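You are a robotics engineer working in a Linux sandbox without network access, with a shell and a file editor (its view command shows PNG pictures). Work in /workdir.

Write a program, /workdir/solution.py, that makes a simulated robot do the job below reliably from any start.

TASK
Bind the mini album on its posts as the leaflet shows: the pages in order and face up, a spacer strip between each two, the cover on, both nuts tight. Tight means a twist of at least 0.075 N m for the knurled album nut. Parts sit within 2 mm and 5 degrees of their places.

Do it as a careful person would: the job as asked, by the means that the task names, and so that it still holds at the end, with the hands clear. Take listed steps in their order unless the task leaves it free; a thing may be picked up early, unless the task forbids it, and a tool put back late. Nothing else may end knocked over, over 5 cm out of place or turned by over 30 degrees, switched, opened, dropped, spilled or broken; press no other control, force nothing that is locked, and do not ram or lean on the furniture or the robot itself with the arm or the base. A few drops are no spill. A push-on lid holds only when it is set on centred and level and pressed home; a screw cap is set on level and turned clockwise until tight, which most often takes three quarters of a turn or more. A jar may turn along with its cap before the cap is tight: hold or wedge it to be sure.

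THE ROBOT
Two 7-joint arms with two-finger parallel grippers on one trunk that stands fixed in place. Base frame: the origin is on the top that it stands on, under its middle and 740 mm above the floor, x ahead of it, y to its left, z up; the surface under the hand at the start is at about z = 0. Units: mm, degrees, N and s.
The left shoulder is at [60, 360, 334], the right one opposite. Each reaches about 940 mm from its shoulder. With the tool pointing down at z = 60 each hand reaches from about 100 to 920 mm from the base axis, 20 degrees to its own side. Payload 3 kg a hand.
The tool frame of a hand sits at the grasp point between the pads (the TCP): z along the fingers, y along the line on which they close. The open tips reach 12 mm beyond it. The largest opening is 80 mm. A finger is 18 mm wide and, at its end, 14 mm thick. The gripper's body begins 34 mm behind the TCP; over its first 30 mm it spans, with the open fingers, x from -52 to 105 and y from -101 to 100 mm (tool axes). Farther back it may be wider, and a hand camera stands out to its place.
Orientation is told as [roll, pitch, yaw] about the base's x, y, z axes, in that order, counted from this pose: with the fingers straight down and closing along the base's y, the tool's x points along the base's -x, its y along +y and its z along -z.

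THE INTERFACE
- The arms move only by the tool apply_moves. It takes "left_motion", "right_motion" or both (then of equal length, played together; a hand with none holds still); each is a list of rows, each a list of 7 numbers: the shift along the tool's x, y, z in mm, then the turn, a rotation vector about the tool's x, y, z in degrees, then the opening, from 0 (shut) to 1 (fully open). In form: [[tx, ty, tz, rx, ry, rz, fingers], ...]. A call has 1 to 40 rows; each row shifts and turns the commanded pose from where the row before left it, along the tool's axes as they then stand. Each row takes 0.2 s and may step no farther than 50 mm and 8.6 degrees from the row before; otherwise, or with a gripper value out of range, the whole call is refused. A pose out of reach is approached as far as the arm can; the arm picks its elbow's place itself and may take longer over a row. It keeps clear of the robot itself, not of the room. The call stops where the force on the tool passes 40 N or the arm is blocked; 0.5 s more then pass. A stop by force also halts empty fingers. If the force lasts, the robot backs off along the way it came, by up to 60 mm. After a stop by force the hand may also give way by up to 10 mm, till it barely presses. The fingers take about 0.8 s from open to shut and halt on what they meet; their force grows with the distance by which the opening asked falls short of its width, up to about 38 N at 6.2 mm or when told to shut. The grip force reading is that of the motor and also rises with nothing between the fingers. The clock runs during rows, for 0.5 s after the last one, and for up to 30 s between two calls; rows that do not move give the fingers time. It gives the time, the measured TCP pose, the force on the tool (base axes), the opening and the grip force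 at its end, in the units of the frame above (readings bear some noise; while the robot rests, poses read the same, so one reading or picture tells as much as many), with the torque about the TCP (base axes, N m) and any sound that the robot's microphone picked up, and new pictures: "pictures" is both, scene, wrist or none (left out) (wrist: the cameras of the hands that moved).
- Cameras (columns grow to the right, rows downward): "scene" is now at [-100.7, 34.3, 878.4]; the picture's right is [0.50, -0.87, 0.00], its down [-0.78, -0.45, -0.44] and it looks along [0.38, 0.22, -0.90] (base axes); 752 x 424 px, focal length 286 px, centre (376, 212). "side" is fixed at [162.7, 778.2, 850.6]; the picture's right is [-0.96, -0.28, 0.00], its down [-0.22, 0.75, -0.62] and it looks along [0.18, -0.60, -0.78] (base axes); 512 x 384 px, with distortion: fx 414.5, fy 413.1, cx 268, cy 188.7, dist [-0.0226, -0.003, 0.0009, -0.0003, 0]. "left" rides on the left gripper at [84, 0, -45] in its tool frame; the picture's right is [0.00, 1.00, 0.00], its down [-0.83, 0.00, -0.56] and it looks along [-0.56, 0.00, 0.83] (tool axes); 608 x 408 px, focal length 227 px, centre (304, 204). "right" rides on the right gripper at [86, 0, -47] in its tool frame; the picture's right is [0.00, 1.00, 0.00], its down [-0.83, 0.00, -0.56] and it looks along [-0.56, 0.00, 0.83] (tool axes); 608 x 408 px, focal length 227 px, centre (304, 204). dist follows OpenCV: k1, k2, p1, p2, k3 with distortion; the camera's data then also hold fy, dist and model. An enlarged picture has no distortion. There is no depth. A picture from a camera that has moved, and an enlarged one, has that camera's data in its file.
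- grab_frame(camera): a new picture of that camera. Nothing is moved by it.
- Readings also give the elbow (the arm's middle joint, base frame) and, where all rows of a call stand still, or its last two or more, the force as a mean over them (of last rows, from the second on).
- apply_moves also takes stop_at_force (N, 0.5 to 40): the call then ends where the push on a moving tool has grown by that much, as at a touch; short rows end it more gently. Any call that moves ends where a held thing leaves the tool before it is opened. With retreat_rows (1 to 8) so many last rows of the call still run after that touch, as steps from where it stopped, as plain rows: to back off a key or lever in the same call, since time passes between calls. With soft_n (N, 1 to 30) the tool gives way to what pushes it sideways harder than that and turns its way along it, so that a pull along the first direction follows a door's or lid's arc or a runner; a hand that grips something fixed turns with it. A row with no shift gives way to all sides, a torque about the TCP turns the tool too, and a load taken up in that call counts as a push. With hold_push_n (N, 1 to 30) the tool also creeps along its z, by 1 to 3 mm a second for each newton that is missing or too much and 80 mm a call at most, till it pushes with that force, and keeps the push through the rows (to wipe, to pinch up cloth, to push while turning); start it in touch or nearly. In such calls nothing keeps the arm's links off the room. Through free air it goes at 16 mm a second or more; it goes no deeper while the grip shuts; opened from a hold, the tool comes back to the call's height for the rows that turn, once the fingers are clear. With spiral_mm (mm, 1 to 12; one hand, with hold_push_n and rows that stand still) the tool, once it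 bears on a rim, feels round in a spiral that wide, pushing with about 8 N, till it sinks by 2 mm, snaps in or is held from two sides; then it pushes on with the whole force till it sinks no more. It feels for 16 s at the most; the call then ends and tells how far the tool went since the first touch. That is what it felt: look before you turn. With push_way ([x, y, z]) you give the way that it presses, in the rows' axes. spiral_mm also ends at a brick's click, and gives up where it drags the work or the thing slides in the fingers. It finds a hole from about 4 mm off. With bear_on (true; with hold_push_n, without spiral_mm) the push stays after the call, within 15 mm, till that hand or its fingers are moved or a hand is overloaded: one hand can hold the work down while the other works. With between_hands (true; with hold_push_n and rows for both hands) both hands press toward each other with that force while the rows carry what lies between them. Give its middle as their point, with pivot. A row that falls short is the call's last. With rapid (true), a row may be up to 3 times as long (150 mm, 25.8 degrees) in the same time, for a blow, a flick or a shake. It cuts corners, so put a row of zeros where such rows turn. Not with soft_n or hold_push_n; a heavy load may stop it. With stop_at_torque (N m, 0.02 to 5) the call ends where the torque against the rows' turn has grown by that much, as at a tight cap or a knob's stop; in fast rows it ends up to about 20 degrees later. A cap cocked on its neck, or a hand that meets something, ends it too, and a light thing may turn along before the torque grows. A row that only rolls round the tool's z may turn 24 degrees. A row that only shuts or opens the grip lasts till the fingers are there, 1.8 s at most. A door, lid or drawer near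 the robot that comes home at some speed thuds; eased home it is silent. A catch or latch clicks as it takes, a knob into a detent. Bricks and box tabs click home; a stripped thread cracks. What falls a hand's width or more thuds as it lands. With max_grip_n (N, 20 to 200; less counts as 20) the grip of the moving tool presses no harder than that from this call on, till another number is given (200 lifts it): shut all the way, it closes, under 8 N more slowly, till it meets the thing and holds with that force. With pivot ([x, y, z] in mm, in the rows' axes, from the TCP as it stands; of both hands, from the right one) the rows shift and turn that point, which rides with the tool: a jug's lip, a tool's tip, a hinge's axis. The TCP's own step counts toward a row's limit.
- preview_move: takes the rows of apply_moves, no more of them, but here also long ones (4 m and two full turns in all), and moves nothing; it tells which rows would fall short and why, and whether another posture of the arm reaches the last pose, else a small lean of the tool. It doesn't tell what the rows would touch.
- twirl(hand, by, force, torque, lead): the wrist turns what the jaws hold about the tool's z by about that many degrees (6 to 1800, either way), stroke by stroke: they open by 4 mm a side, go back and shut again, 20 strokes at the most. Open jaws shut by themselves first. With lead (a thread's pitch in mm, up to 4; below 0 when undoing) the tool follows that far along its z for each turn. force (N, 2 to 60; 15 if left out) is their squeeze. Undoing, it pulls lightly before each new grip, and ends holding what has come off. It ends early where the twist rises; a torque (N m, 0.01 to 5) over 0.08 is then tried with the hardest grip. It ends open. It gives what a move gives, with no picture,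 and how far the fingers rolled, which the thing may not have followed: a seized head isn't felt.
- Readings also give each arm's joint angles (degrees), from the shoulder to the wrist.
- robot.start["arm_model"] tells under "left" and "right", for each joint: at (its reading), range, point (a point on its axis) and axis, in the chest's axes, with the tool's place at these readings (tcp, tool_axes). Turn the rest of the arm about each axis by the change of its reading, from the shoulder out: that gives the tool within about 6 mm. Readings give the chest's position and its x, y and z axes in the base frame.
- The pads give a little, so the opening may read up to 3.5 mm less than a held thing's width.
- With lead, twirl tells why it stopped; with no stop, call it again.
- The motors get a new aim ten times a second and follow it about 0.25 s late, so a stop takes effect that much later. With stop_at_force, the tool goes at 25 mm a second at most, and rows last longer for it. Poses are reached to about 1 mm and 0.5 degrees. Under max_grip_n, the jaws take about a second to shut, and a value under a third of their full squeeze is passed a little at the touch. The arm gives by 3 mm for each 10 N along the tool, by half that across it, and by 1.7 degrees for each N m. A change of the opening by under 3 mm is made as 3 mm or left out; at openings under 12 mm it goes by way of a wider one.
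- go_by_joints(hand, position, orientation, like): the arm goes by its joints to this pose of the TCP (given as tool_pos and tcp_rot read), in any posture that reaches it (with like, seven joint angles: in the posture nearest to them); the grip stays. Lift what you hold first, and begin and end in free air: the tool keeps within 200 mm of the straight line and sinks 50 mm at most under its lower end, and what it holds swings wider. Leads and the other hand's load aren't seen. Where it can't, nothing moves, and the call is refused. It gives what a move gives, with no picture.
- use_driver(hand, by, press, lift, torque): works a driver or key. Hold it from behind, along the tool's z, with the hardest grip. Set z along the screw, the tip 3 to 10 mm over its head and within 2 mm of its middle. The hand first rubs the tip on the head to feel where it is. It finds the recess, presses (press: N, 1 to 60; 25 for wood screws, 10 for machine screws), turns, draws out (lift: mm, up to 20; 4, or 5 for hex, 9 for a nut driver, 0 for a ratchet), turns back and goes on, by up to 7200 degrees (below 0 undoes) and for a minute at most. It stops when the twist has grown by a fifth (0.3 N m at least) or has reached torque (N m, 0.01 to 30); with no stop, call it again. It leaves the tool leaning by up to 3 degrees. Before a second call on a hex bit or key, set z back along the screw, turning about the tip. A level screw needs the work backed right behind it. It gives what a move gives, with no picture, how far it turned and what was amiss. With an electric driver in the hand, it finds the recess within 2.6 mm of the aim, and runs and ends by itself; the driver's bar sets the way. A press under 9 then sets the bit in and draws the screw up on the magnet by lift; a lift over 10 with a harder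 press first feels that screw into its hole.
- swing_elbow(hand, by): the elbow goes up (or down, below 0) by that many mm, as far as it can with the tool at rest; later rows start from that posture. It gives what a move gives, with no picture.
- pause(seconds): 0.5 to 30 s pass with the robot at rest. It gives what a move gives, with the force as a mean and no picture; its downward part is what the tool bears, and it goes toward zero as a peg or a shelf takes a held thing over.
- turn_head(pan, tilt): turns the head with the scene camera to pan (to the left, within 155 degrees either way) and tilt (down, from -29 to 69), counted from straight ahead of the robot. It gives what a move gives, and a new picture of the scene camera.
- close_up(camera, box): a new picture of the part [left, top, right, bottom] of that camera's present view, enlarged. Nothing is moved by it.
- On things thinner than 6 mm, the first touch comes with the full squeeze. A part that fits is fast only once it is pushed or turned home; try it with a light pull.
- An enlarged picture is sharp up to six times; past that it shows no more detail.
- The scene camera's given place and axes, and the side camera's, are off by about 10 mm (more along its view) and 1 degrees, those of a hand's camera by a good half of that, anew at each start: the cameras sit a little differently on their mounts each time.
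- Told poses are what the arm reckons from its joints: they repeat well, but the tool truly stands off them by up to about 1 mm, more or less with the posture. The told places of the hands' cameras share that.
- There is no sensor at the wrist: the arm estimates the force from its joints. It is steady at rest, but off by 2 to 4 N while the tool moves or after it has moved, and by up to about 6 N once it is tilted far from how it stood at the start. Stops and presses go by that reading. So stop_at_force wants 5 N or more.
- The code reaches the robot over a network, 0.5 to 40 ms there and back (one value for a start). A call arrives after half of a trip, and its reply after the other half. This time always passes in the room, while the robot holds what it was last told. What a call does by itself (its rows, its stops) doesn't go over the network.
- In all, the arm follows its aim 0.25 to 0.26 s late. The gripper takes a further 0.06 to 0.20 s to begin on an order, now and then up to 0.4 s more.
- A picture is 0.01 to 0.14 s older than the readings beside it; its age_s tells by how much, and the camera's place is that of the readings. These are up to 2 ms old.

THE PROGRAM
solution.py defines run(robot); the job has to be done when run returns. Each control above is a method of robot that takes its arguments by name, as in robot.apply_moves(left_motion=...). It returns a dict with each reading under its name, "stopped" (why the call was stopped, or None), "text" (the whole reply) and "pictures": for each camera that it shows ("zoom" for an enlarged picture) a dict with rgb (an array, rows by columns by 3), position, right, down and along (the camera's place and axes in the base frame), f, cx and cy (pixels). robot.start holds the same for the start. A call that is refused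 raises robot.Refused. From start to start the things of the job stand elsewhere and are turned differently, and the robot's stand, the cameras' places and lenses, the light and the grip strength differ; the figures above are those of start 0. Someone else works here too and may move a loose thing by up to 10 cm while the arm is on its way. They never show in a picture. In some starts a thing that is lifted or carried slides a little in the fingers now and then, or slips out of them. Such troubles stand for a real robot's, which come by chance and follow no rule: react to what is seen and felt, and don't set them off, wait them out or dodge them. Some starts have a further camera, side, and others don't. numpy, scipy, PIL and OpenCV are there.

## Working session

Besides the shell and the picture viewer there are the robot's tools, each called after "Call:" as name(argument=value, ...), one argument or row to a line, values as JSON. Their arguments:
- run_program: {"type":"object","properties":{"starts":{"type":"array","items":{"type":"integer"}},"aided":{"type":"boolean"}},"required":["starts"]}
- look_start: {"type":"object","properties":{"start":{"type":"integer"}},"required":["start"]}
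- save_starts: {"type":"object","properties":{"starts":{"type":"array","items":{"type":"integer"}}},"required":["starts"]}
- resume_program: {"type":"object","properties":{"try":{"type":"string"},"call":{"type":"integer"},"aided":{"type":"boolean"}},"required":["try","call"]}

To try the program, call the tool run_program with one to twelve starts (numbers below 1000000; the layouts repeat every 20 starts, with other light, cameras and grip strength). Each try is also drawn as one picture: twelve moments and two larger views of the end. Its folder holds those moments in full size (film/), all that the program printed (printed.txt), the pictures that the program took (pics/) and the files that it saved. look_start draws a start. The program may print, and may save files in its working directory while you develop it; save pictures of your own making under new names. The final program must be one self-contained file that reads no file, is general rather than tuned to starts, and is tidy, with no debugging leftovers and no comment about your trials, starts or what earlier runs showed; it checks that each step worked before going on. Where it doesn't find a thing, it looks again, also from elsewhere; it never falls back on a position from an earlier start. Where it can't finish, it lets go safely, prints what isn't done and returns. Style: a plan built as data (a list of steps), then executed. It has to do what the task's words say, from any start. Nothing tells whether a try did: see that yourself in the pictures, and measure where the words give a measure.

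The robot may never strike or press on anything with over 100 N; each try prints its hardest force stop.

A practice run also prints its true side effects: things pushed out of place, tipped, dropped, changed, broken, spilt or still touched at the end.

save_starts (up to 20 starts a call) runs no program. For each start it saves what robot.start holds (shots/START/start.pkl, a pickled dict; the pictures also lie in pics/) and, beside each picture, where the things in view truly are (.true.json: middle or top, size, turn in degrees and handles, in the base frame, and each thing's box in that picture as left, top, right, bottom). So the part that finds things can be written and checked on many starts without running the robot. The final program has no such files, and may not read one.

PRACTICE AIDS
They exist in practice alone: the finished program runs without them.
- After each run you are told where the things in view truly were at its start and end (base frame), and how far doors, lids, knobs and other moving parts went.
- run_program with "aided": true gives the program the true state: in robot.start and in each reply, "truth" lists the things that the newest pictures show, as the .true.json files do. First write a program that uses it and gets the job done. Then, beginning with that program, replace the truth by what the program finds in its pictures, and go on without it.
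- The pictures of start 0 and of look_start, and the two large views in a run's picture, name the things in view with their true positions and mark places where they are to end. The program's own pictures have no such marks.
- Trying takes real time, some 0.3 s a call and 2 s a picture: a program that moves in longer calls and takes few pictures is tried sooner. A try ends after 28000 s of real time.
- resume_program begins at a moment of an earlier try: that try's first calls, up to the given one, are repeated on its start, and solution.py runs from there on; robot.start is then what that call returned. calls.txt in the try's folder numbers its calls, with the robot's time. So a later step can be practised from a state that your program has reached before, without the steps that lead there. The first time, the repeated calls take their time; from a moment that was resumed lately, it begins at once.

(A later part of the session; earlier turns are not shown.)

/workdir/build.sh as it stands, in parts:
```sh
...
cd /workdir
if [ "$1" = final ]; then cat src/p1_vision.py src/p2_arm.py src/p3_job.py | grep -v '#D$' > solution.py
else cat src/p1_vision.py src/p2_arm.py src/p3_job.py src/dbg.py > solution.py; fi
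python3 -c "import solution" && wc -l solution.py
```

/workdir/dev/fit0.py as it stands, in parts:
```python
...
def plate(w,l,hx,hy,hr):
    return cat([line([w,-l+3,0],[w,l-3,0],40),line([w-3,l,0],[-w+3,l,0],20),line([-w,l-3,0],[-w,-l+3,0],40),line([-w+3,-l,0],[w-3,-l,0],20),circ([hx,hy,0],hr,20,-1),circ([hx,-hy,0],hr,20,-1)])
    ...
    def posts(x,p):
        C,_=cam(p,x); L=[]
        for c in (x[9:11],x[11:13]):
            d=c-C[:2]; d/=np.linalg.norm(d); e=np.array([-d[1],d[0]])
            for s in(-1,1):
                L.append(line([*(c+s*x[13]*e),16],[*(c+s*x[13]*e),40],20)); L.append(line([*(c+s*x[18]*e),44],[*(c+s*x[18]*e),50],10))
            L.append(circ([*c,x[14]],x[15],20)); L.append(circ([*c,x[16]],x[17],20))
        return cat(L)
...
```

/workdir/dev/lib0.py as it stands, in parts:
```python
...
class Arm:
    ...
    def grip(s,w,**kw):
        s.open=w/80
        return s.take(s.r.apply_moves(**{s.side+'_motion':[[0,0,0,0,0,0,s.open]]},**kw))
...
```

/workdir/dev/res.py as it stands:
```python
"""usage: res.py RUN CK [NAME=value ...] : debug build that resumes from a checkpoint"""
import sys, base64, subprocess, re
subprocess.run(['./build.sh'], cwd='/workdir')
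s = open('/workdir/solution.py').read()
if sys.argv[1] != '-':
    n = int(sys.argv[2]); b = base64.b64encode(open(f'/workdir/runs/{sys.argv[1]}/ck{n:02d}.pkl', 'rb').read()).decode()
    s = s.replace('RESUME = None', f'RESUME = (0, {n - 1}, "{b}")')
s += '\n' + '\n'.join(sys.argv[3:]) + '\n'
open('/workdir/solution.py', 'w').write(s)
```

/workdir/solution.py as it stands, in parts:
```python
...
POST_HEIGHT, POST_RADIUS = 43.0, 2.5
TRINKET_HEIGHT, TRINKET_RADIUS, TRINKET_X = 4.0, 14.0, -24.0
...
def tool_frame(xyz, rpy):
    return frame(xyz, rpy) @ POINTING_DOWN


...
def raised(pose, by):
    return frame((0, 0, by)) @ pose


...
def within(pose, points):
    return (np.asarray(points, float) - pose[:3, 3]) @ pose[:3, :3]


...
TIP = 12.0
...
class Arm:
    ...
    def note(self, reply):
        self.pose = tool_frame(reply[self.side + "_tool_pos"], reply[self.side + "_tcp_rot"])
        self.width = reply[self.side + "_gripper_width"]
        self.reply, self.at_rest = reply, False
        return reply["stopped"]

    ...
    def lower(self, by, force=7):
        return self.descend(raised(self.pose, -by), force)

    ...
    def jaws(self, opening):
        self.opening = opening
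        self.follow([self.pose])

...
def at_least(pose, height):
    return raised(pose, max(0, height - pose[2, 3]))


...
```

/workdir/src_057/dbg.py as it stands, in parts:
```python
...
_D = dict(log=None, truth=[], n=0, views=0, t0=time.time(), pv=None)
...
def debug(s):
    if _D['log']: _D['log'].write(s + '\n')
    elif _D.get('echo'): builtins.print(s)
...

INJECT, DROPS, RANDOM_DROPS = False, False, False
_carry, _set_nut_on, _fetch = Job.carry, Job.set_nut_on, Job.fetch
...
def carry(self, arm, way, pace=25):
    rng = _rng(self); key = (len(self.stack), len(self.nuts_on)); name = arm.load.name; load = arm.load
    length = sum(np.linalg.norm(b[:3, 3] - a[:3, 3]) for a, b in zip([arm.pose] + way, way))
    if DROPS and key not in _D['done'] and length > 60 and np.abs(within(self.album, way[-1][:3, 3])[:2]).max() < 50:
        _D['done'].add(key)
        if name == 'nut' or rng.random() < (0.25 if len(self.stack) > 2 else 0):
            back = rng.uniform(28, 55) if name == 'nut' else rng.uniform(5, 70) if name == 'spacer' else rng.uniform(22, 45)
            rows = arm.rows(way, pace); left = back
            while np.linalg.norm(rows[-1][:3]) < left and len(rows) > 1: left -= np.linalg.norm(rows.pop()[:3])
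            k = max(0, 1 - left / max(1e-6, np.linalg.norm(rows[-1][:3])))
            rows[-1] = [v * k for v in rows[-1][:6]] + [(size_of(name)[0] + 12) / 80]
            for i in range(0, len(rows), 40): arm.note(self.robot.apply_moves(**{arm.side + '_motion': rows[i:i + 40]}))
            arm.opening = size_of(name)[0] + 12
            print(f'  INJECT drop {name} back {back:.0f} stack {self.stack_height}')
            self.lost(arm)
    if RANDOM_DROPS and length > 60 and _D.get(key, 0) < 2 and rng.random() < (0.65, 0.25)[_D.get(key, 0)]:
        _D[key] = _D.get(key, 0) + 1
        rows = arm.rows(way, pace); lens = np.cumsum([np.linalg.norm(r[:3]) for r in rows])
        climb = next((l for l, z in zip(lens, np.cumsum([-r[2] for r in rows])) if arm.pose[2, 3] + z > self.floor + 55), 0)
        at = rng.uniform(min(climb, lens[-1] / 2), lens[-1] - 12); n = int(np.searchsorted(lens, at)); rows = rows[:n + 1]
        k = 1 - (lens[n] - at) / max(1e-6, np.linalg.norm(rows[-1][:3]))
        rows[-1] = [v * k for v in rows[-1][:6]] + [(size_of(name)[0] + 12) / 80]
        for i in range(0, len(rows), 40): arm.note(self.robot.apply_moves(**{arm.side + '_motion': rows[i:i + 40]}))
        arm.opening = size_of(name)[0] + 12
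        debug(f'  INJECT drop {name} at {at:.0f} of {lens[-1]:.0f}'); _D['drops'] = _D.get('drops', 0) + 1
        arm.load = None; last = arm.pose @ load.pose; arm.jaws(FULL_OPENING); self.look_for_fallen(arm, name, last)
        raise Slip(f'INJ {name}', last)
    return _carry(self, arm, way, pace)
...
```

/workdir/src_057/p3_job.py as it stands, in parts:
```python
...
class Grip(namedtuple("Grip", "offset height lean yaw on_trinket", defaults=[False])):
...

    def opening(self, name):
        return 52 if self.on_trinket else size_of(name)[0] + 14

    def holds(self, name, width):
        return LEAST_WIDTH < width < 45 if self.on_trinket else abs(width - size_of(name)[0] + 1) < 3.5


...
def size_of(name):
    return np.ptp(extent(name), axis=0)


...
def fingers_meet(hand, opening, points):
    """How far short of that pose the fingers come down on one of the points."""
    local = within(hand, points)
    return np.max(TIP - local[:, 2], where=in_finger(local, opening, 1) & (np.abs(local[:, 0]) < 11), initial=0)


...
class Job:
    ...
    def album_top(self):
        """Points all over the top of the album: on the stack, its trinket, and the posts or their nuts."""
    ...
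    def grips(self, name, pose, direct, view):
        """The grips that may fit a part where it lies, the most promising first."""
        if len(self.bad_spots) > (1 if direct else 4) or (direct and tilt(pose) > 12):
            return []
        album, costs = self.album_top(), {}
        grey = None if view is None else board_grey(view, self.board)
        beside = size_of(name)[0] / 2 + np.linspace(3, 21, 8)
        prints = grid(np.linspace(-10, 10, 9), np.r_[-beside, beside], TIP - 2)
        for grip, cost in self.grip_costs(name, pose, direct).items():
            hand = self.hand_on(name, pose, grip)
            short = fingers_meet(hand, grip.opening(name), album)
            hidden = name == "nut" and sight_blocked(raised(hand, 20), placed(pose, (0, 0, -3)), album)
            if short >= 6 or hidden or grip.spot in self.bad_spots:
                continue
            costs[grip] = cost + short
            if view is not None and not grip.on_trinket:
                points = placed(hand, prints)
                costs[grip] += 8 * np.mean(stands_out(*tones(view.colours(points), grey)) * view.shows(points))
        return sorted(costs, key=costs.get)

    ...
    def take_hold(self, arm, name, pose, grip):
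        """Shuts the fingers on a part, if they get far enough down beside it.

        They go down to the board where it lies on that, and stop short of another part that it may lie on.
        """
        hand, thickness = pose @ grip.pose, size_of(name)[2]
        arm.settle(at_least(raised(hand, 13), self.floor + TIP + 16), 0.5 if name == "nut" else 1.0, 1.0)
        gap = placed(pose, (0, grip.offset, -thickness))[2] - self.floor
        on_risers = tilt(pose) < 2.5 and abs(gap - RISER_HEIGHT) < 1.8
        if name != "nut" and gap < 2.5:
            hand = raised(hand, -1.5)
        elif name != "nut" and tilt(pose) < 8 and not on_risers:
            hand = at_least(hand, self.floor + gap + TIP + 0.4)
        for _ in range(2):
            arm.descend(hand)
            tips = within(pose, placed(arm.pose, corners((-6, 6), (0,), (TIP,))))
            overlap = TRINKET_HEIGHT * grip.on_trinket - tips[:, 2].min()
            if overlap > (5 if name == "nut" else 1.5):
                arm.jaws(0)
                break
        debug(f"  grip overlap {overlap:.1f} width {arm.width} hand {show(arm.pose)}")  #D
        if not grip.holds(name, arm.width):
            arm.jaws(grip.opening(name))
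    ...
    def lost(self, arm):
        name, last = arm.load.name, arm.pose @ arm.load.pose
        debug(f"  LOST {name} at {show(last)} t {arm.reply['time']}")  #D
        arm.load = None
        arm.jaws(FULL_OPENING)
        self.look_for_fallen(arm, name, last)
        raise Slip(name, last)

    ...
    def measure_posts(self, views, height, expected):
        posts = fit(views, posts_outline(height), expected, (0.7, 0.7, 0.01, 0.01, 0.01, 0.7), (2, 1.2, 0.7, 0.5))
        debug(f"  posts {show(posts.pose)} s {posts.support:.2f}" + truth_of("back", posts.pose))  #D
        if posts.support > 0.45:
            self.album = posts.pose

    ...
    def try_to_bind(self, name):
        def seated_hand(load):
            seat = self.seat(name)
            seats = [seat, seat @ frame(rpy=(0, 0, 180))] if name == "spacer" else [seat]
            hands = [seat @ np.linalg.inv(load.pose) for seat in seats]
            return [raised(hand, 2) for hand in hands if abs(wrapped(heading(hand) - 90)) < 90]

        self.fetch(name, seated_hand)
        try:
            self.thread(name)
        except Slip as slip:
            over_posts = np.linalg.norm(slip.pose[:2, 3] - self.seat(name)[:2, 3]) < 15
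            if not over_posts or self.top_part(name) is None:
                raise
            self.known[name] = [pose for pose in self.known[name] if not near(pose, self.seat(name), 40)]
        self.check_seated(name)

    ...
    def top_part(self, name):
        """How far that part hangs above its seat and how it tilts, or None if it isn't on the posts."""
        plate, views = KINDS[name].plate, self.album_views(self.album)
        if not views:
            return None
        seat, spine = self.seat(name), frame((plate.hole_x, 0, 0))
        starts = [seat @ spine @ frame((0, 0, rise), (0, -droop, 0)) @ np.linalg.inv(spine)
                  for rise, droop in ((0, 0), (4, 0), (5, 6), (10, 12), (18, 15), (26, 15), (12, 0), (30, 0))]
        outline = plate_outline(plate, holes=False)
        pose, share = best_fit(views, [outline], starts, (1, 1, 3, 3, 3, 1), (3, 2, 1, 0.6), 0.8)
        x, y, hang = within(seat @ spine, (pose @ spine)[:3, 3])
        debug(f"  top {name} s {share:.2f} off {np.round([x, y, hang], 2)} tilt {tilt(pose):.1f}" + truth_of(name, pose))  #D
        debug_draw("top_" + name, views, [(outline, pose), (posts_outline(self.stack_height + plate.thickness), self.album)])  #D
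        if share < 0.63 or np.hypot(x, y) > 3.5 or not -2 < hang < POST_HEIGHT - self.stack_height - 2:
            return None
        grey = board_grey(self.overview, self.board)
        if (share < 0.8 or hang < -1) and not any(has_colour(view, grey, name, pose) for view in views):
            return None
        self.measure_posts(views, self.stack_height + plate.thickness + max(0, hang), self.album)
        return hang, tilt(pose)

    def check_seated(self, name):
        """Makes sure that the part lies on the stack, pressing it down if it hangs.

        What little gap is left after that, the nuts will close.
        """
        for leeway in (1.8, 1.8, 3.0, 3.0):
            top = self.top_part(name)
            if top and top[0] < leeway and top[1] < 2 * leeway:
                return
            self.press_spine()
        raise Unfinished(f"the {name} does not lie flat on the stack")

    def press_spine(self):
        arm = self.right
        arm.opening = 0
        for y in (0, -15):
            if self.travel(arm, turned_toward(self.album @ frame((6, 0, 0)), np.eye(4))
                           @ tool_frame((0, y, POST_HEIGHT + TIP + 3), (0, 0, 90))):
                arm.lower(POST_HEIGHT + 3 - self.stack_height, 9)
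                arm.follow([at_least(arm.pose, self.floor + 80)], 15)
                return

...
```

View /tmp/a.jpg

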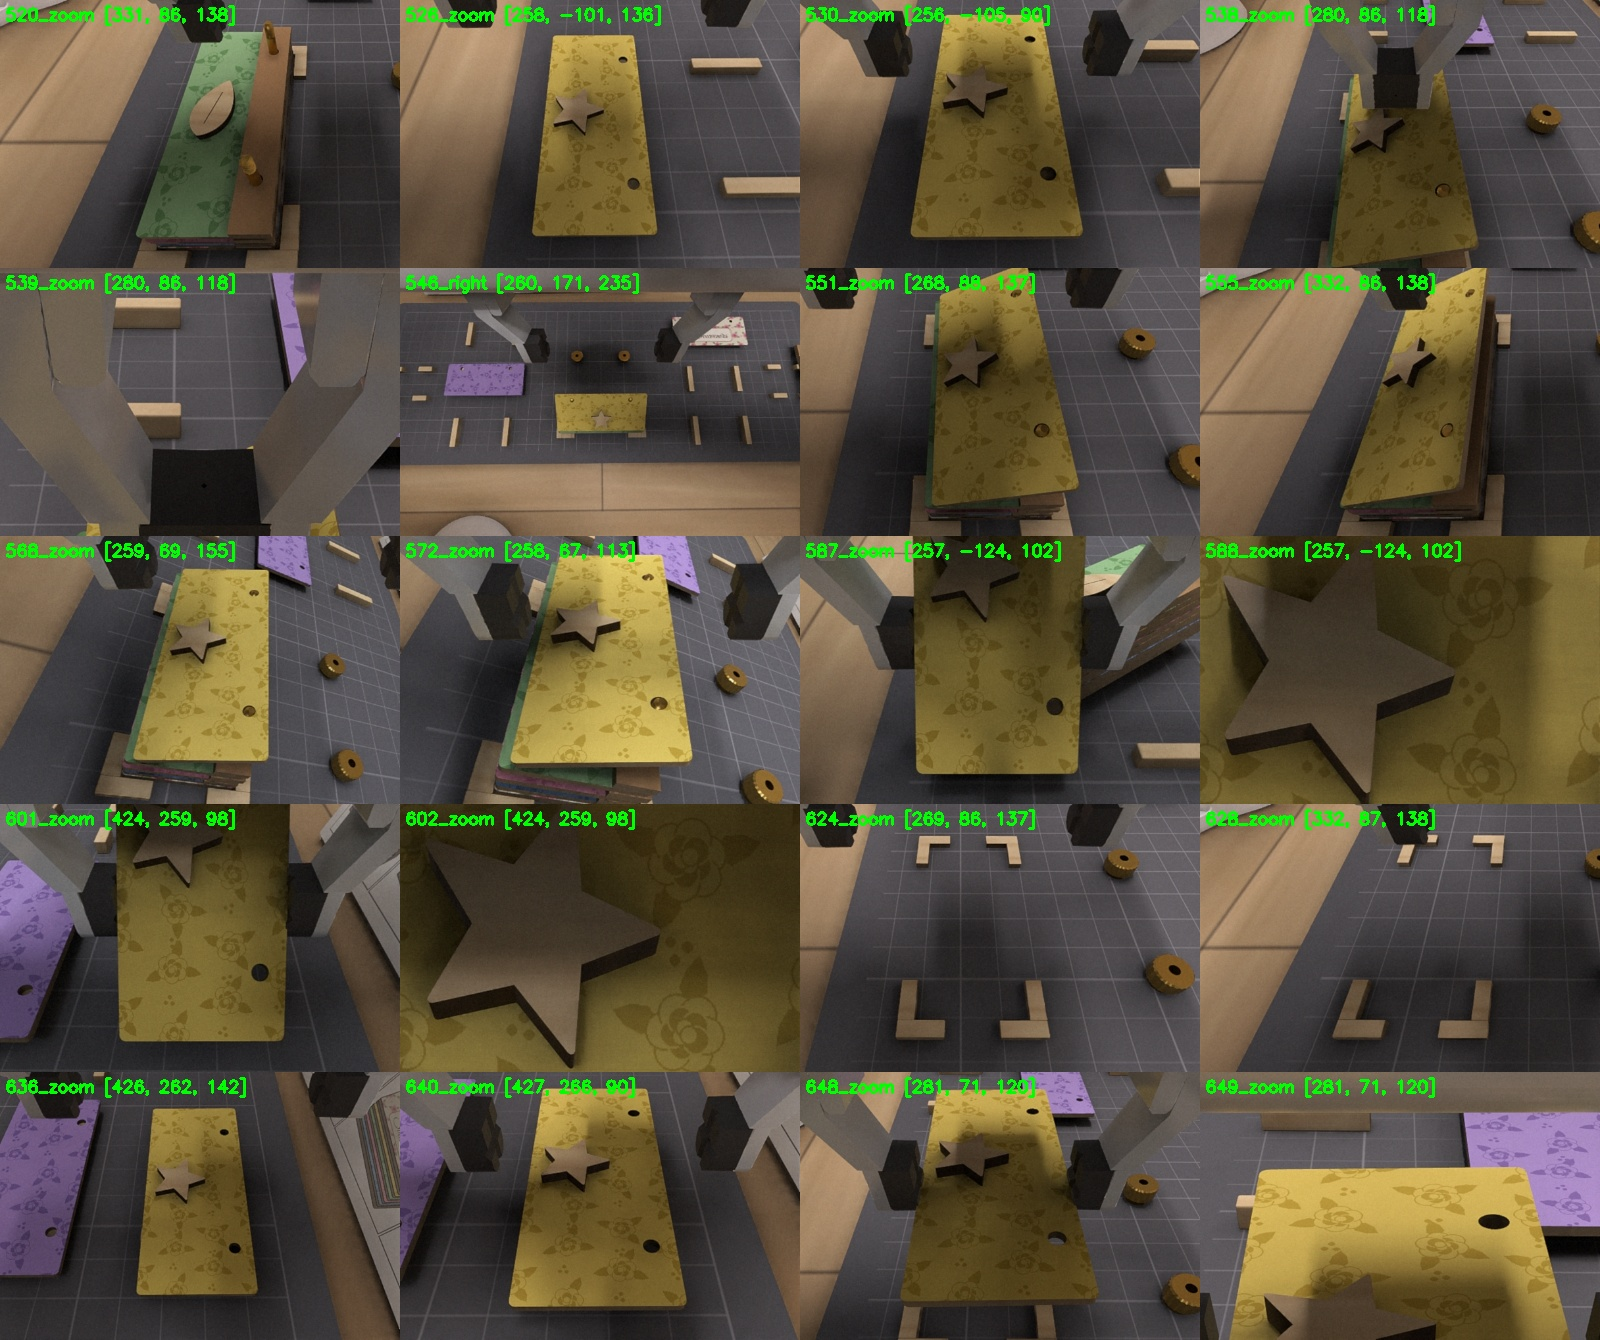

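```bash
cd /workdir; for f in runs/*/log.txt; do if ! grep -q "INJECT" $f; then grep -H "LOST" $f; fi; done | sed 's/runs.//; s/.log.txt//' | cut -c1-110 | awk '{k=$3" "$5" "$6" "$7; if(!(k in s)){s[k]=1; print}}' | head -70; echo; grep -h "slipped out" runs/0{27,4[0-9],57}*/printed.txt | grep -v INJ | sort | uniq -c
```

```text
013_start12:  LOST blue at [310.2 71.3 66.4] h-0.0 t0.2 t 107.9
013_start7:  LOST spacer at [315.7 32.4 65.5] h-42.0 t0.2 t 132.6
013_start9:  LOST spacer at [310.9 51.1 67.0] h-31.1 t0.2 t 426.1
017_start28:  LOST blue at [329.2 112.7 65.1] h-0.1 t0.3 t 169.5
017_start28:  LOST blue at [340.4 80.5 42.3] h-0.1 t0.2 t 187.1
017_start28:  LOST nut at [366.8 315.6 43.5] h0.0 t0.2 t 715.6
017_start28:  LOST nut at [367.1 315.8 43.5] h-0.0 t0.4 t 734.6
017_start37:  LOST pink at [258.4 124.6 65.4] h0.2 t0.2 t 275.2
017_start6:  LOST blue at [289.8 81.2 43.5] h-0.0 t0.2 t 157.8
017_start6:  LOST green at [294.5 104.4 66.1] h0.1 t0.5 t 395.7
022_start123:  LOST pink at [254.4 361.0 43.2] h0.3 t0.1 t 306.9
022_start123:  LOST yellow at [264.2 166.7 67.0] h0.1 t0.4 t 624.0
022_start123:  LOST spacer at [294.7 171.5 65.6] h-0.2 t0.4 t 694.2
048_start40001:  LOST purple at [299.9 320.3 65.8] h0.2 t0.6 t 656.8
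048_start40001:  LOST purple at [264.6 285.0 65.5] h0.2 t0.4 t 687.4

      1   Trying again: the blue slipped out of the fingers
      2   Trying again: the green slipped out of the fingers
      1   Trying again: the nut slipped out of the fingers
      4   Trying again: the pink slipped out of the fingers
      2   Trying again: the purple slipped out of the fingers
      7   Trying again: the spacer slipped out of the fingers
      2   Trying again: the yellow slipped out of the fingers
```

```bash
cd /workdir/runs/057_start50000; grep -v preview calls.txt | awk '$2>505 && $2<600' | cut -c1-60 | paste - - - 
```

```text
460 505.5 s apply_moves	461 506.2 s apply_moves	462 507.1 s apply_moves
463 508.1 s apply_moves	464 509.1 s pause	465 509.1 s close_up
466 509.1 s close_up	467 511.3 s apply_moves	468 512.0 s apply_moves
469 513.0 s apply_moves	470 514.1 s apply_moves	472 515.8 s apply_moves
473 516.8 s pause	474 516.8 s close_up	476 518.2 s apply_moves
477 519.2 s pause	478 519.2 s close_up	482 521.5 s apply_moves
483 522.5 s pause	484 522.5 s close_up	486 524.4 s apply_moves
487 525.4 s pause	488 525.4 s close_up	489 526.2 s apply_moves
490 527.7 s apply_moves	491 529.3 s apply_moves	492 530.5 s apply_moves
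494 533.4 s apply_moves	495 534.4 s pause	496 534.4 s close_up
497 534.4 s close_up	498 537.1 s apply_moves	499 538.8 s apply_moves
500 539.5 s apply_moves	502 542.8 s apply_moves	503 543.8 s pause
504 543.9 s grab_frame	506 550.4 s apply_moves	507 551.4 s pause
508 551.4 s close_up	510 552.7 s apply_moves	511 553.7 s pause
512 553.7 s close_up	514 556.1 s apply_moves	515 559.7 s go_by_joints
523 565.0 s apply_moves	524 566.0 s pause	525 566.0 s close_up
527 567.7 s apply_moves	528 568.7 s pause	529 568.7 s close_up
530 569.5 s apply_moves	531 570.2 s apply_moves	532 571.8 s apply_moves
533 573.4 s apply_moves	534 574.5 s apply_moves	536 577.0 s apply_moves
537 578.1 s apply_moves	539 579.2 s apply_moves	541 581.0 s apply_moves
542 582.0 s pause	543 582.0 s close_up	544 582.0 s close_up
545 587.3 s apply_moves	547 588.0 s apply_moves	548 589.1 s apply_moves
549 590.1 s apply_moves	550 591.1 s apply_moves	551 592.0 s apply_moves
555 597.8 s apply_moves	556 598.8 s pause	557 598.8 s close_up
558 598.8 s close_up		
```

```bash
cd /workdir; python3 - <<'E'
p='src/p3_job.py'; s=open(p).read()
def rep(a,b):
    global s
    assert s.count(a)==1,(s.count(a),a); s=s.replace(a,b)
rep('''            if not over_posts or self.top_part(name) is None:
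                raise
''','''            if not (over_posts and self.caught_by_posts(name)):
                raise
''')
rep('''    def check_seated(self, name):''','''    def caught_by_posts(self, name):
        """Whether a fallen part has got onto the posts. It is pressed on if only their tips are in its holes."""
        for _ in range(3):
            top = self.top_part(name)
            if top is None or top[0] < POST_HEIGHT - self.stack_height - 4:
                return top is not None
            self.press_spine()
        return False

    def check_seated(self, name):''')
rep("not -2 < hang < POST_HEIGHT - self.stack_height - 2:","not -2 < hang < POST_HEIGHT - self.stack_height + 1:")
rep('''        self.measure_posts(views, self.stack_height + plate.thickness + max(0, hang), self.album)
''','''        if hang < 3:
            self.measure_posts(views, self.stack_height + plate.thickness + max(0, hang), self.album)
''')
rep("tool_frame((0, y, POST_HEIGHT + TIP + 3), (0, 0, 90))):\n                arm.lower(POST_HEIGHT + 3 - self.stack_height, 9)",
    "tool_frame((0, y, POST_HEIGHT + TIP + 12), (0, 0, 90))):\n                arm.lower(POST_HEIGHT + 12 - self.stack_height, 9)")
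rep('''for rise, droop in ((0, 0), (4, 0), (5, 6), (10, 12), (18, 15), (26, 15), (12, 0), (30, 0))]''',
    '''for rise, droop in ((0, 0), (4, 0), (5, 6), (10, 12), (18, 15), (20, 25), (26, 15), (28, 35),
                                      (12, 0), (30, 0), (38, 0))]''')
rep('''        They go down to the board where it lies on that, and stop short of another part that it may lie on.''',
    '''        They go down to the board where it lies on that, and stay above another part or the album below it.''')
rep('''            hand = at_least(hand, self.floor + gap + TIP + 0.4)
''','''            hand = at_least(hand, self.floor + gap + TIP + 0.4)
        hand = raised(hand, fingers_meet(raised(hand, -0.5), grip.width(name), self.album_top()))
''')
rep('''    def opening(self, name):
        return 52 if self.on_trinket else size_of(name)[0] + 14
''','''    def width(self, name):
        return 2 * TRINKET_RADIUS if self.on_trinket else size_of(name)[0]

    def opening(self, name):
        return self.width(name) + (24 if self.on_trinket else 14)
''')
rep("abs(width - size_of(name)[0] + 1) < 3.5","abs(width - self.width(name) + 1) < 3.5")
open(p,'w').write(s)

p='src/dbg.py'; s=open(p).read()
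rep("INJECT, DROPS, RANDOM_DROPS = False, False, False","INJECT, DROPS, RANDOM_DROPS, HOVER = False, False, False, False")
rep("    if RANDOM_DROPS and length","""    if HOVER and key not in _D['done'] and length > 60 and np.abs(within(self.album, way[-1][:3, 3])[:2]).max() < 50:
        _D['done'].add(key)
        if rng.random() < HOVER:
            back = 0 if rng.random() < 0.55 else rng.uniform(0, 16)
            rows = arm.rows(way, pace); left = back
            while np.linalg.norm(rows[-1][:3]) < left and len(rows) > 1: left -= np.linalg.norm(rows.pop()[:3])
            k = max(0, 1 - left / max(1e-6, np.linalg.norm(rows[-1][:3])))
            rows[-1] = [v * k for v in rows[-1][:6]] + [0]
            for i in range(0, len(rows), 40): arm.note(self.robot.apply_moves(**{arm.side + '_motion': rows[i:i + 40]}))
            arm.jaws(size_of(name)[0] + 12)
            debug(f'  INJECT hover drop {name} back {back:.0f} stack {self.stack_height}')
            self.lost(arm)
    if RANDOM_DROPS and length""")
open(p,'w').write(s)
E
grep -n "def fingers_meet" -A4 src/p3_job.py; python3 dev/res.py - 0 QUICK=True HOVER=0.75; tail -4 solution.py
```

```text
70:def fingers_meet(hand, opening, points):
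71-    """How far short of that pose the fingers come down on one of the points."""
72-    local = within(hand, points)
73-    return np.max(TIP - local[:, 2], where=in_finger(local, opening, 1) & (np.abs(local[:, 0]) < 11), initial=0)
74-
2005 solution.py
Job.carry, Job.set_nut_on = carry, set_nut_on

QUICK=True
HOVER=0.75
```

```bash
cd /workdir; python3 - <<'E'
p='src/p3_job.py'; s=open(p).read()
a="            short = fingers_meet(hand, grip.opening(name), album)\n"
assert s.count(a)==1
s=s.replace(a,"            short = max(fingers_meet(hand, opening, album) for opening in (grip.opening(name), grip.width(name)))\n")
open(p,'w').write(s)
E
python3 dev/res.py - 0 QUICK=True HOVER=0.6
```

```text
2005 solution.py
```

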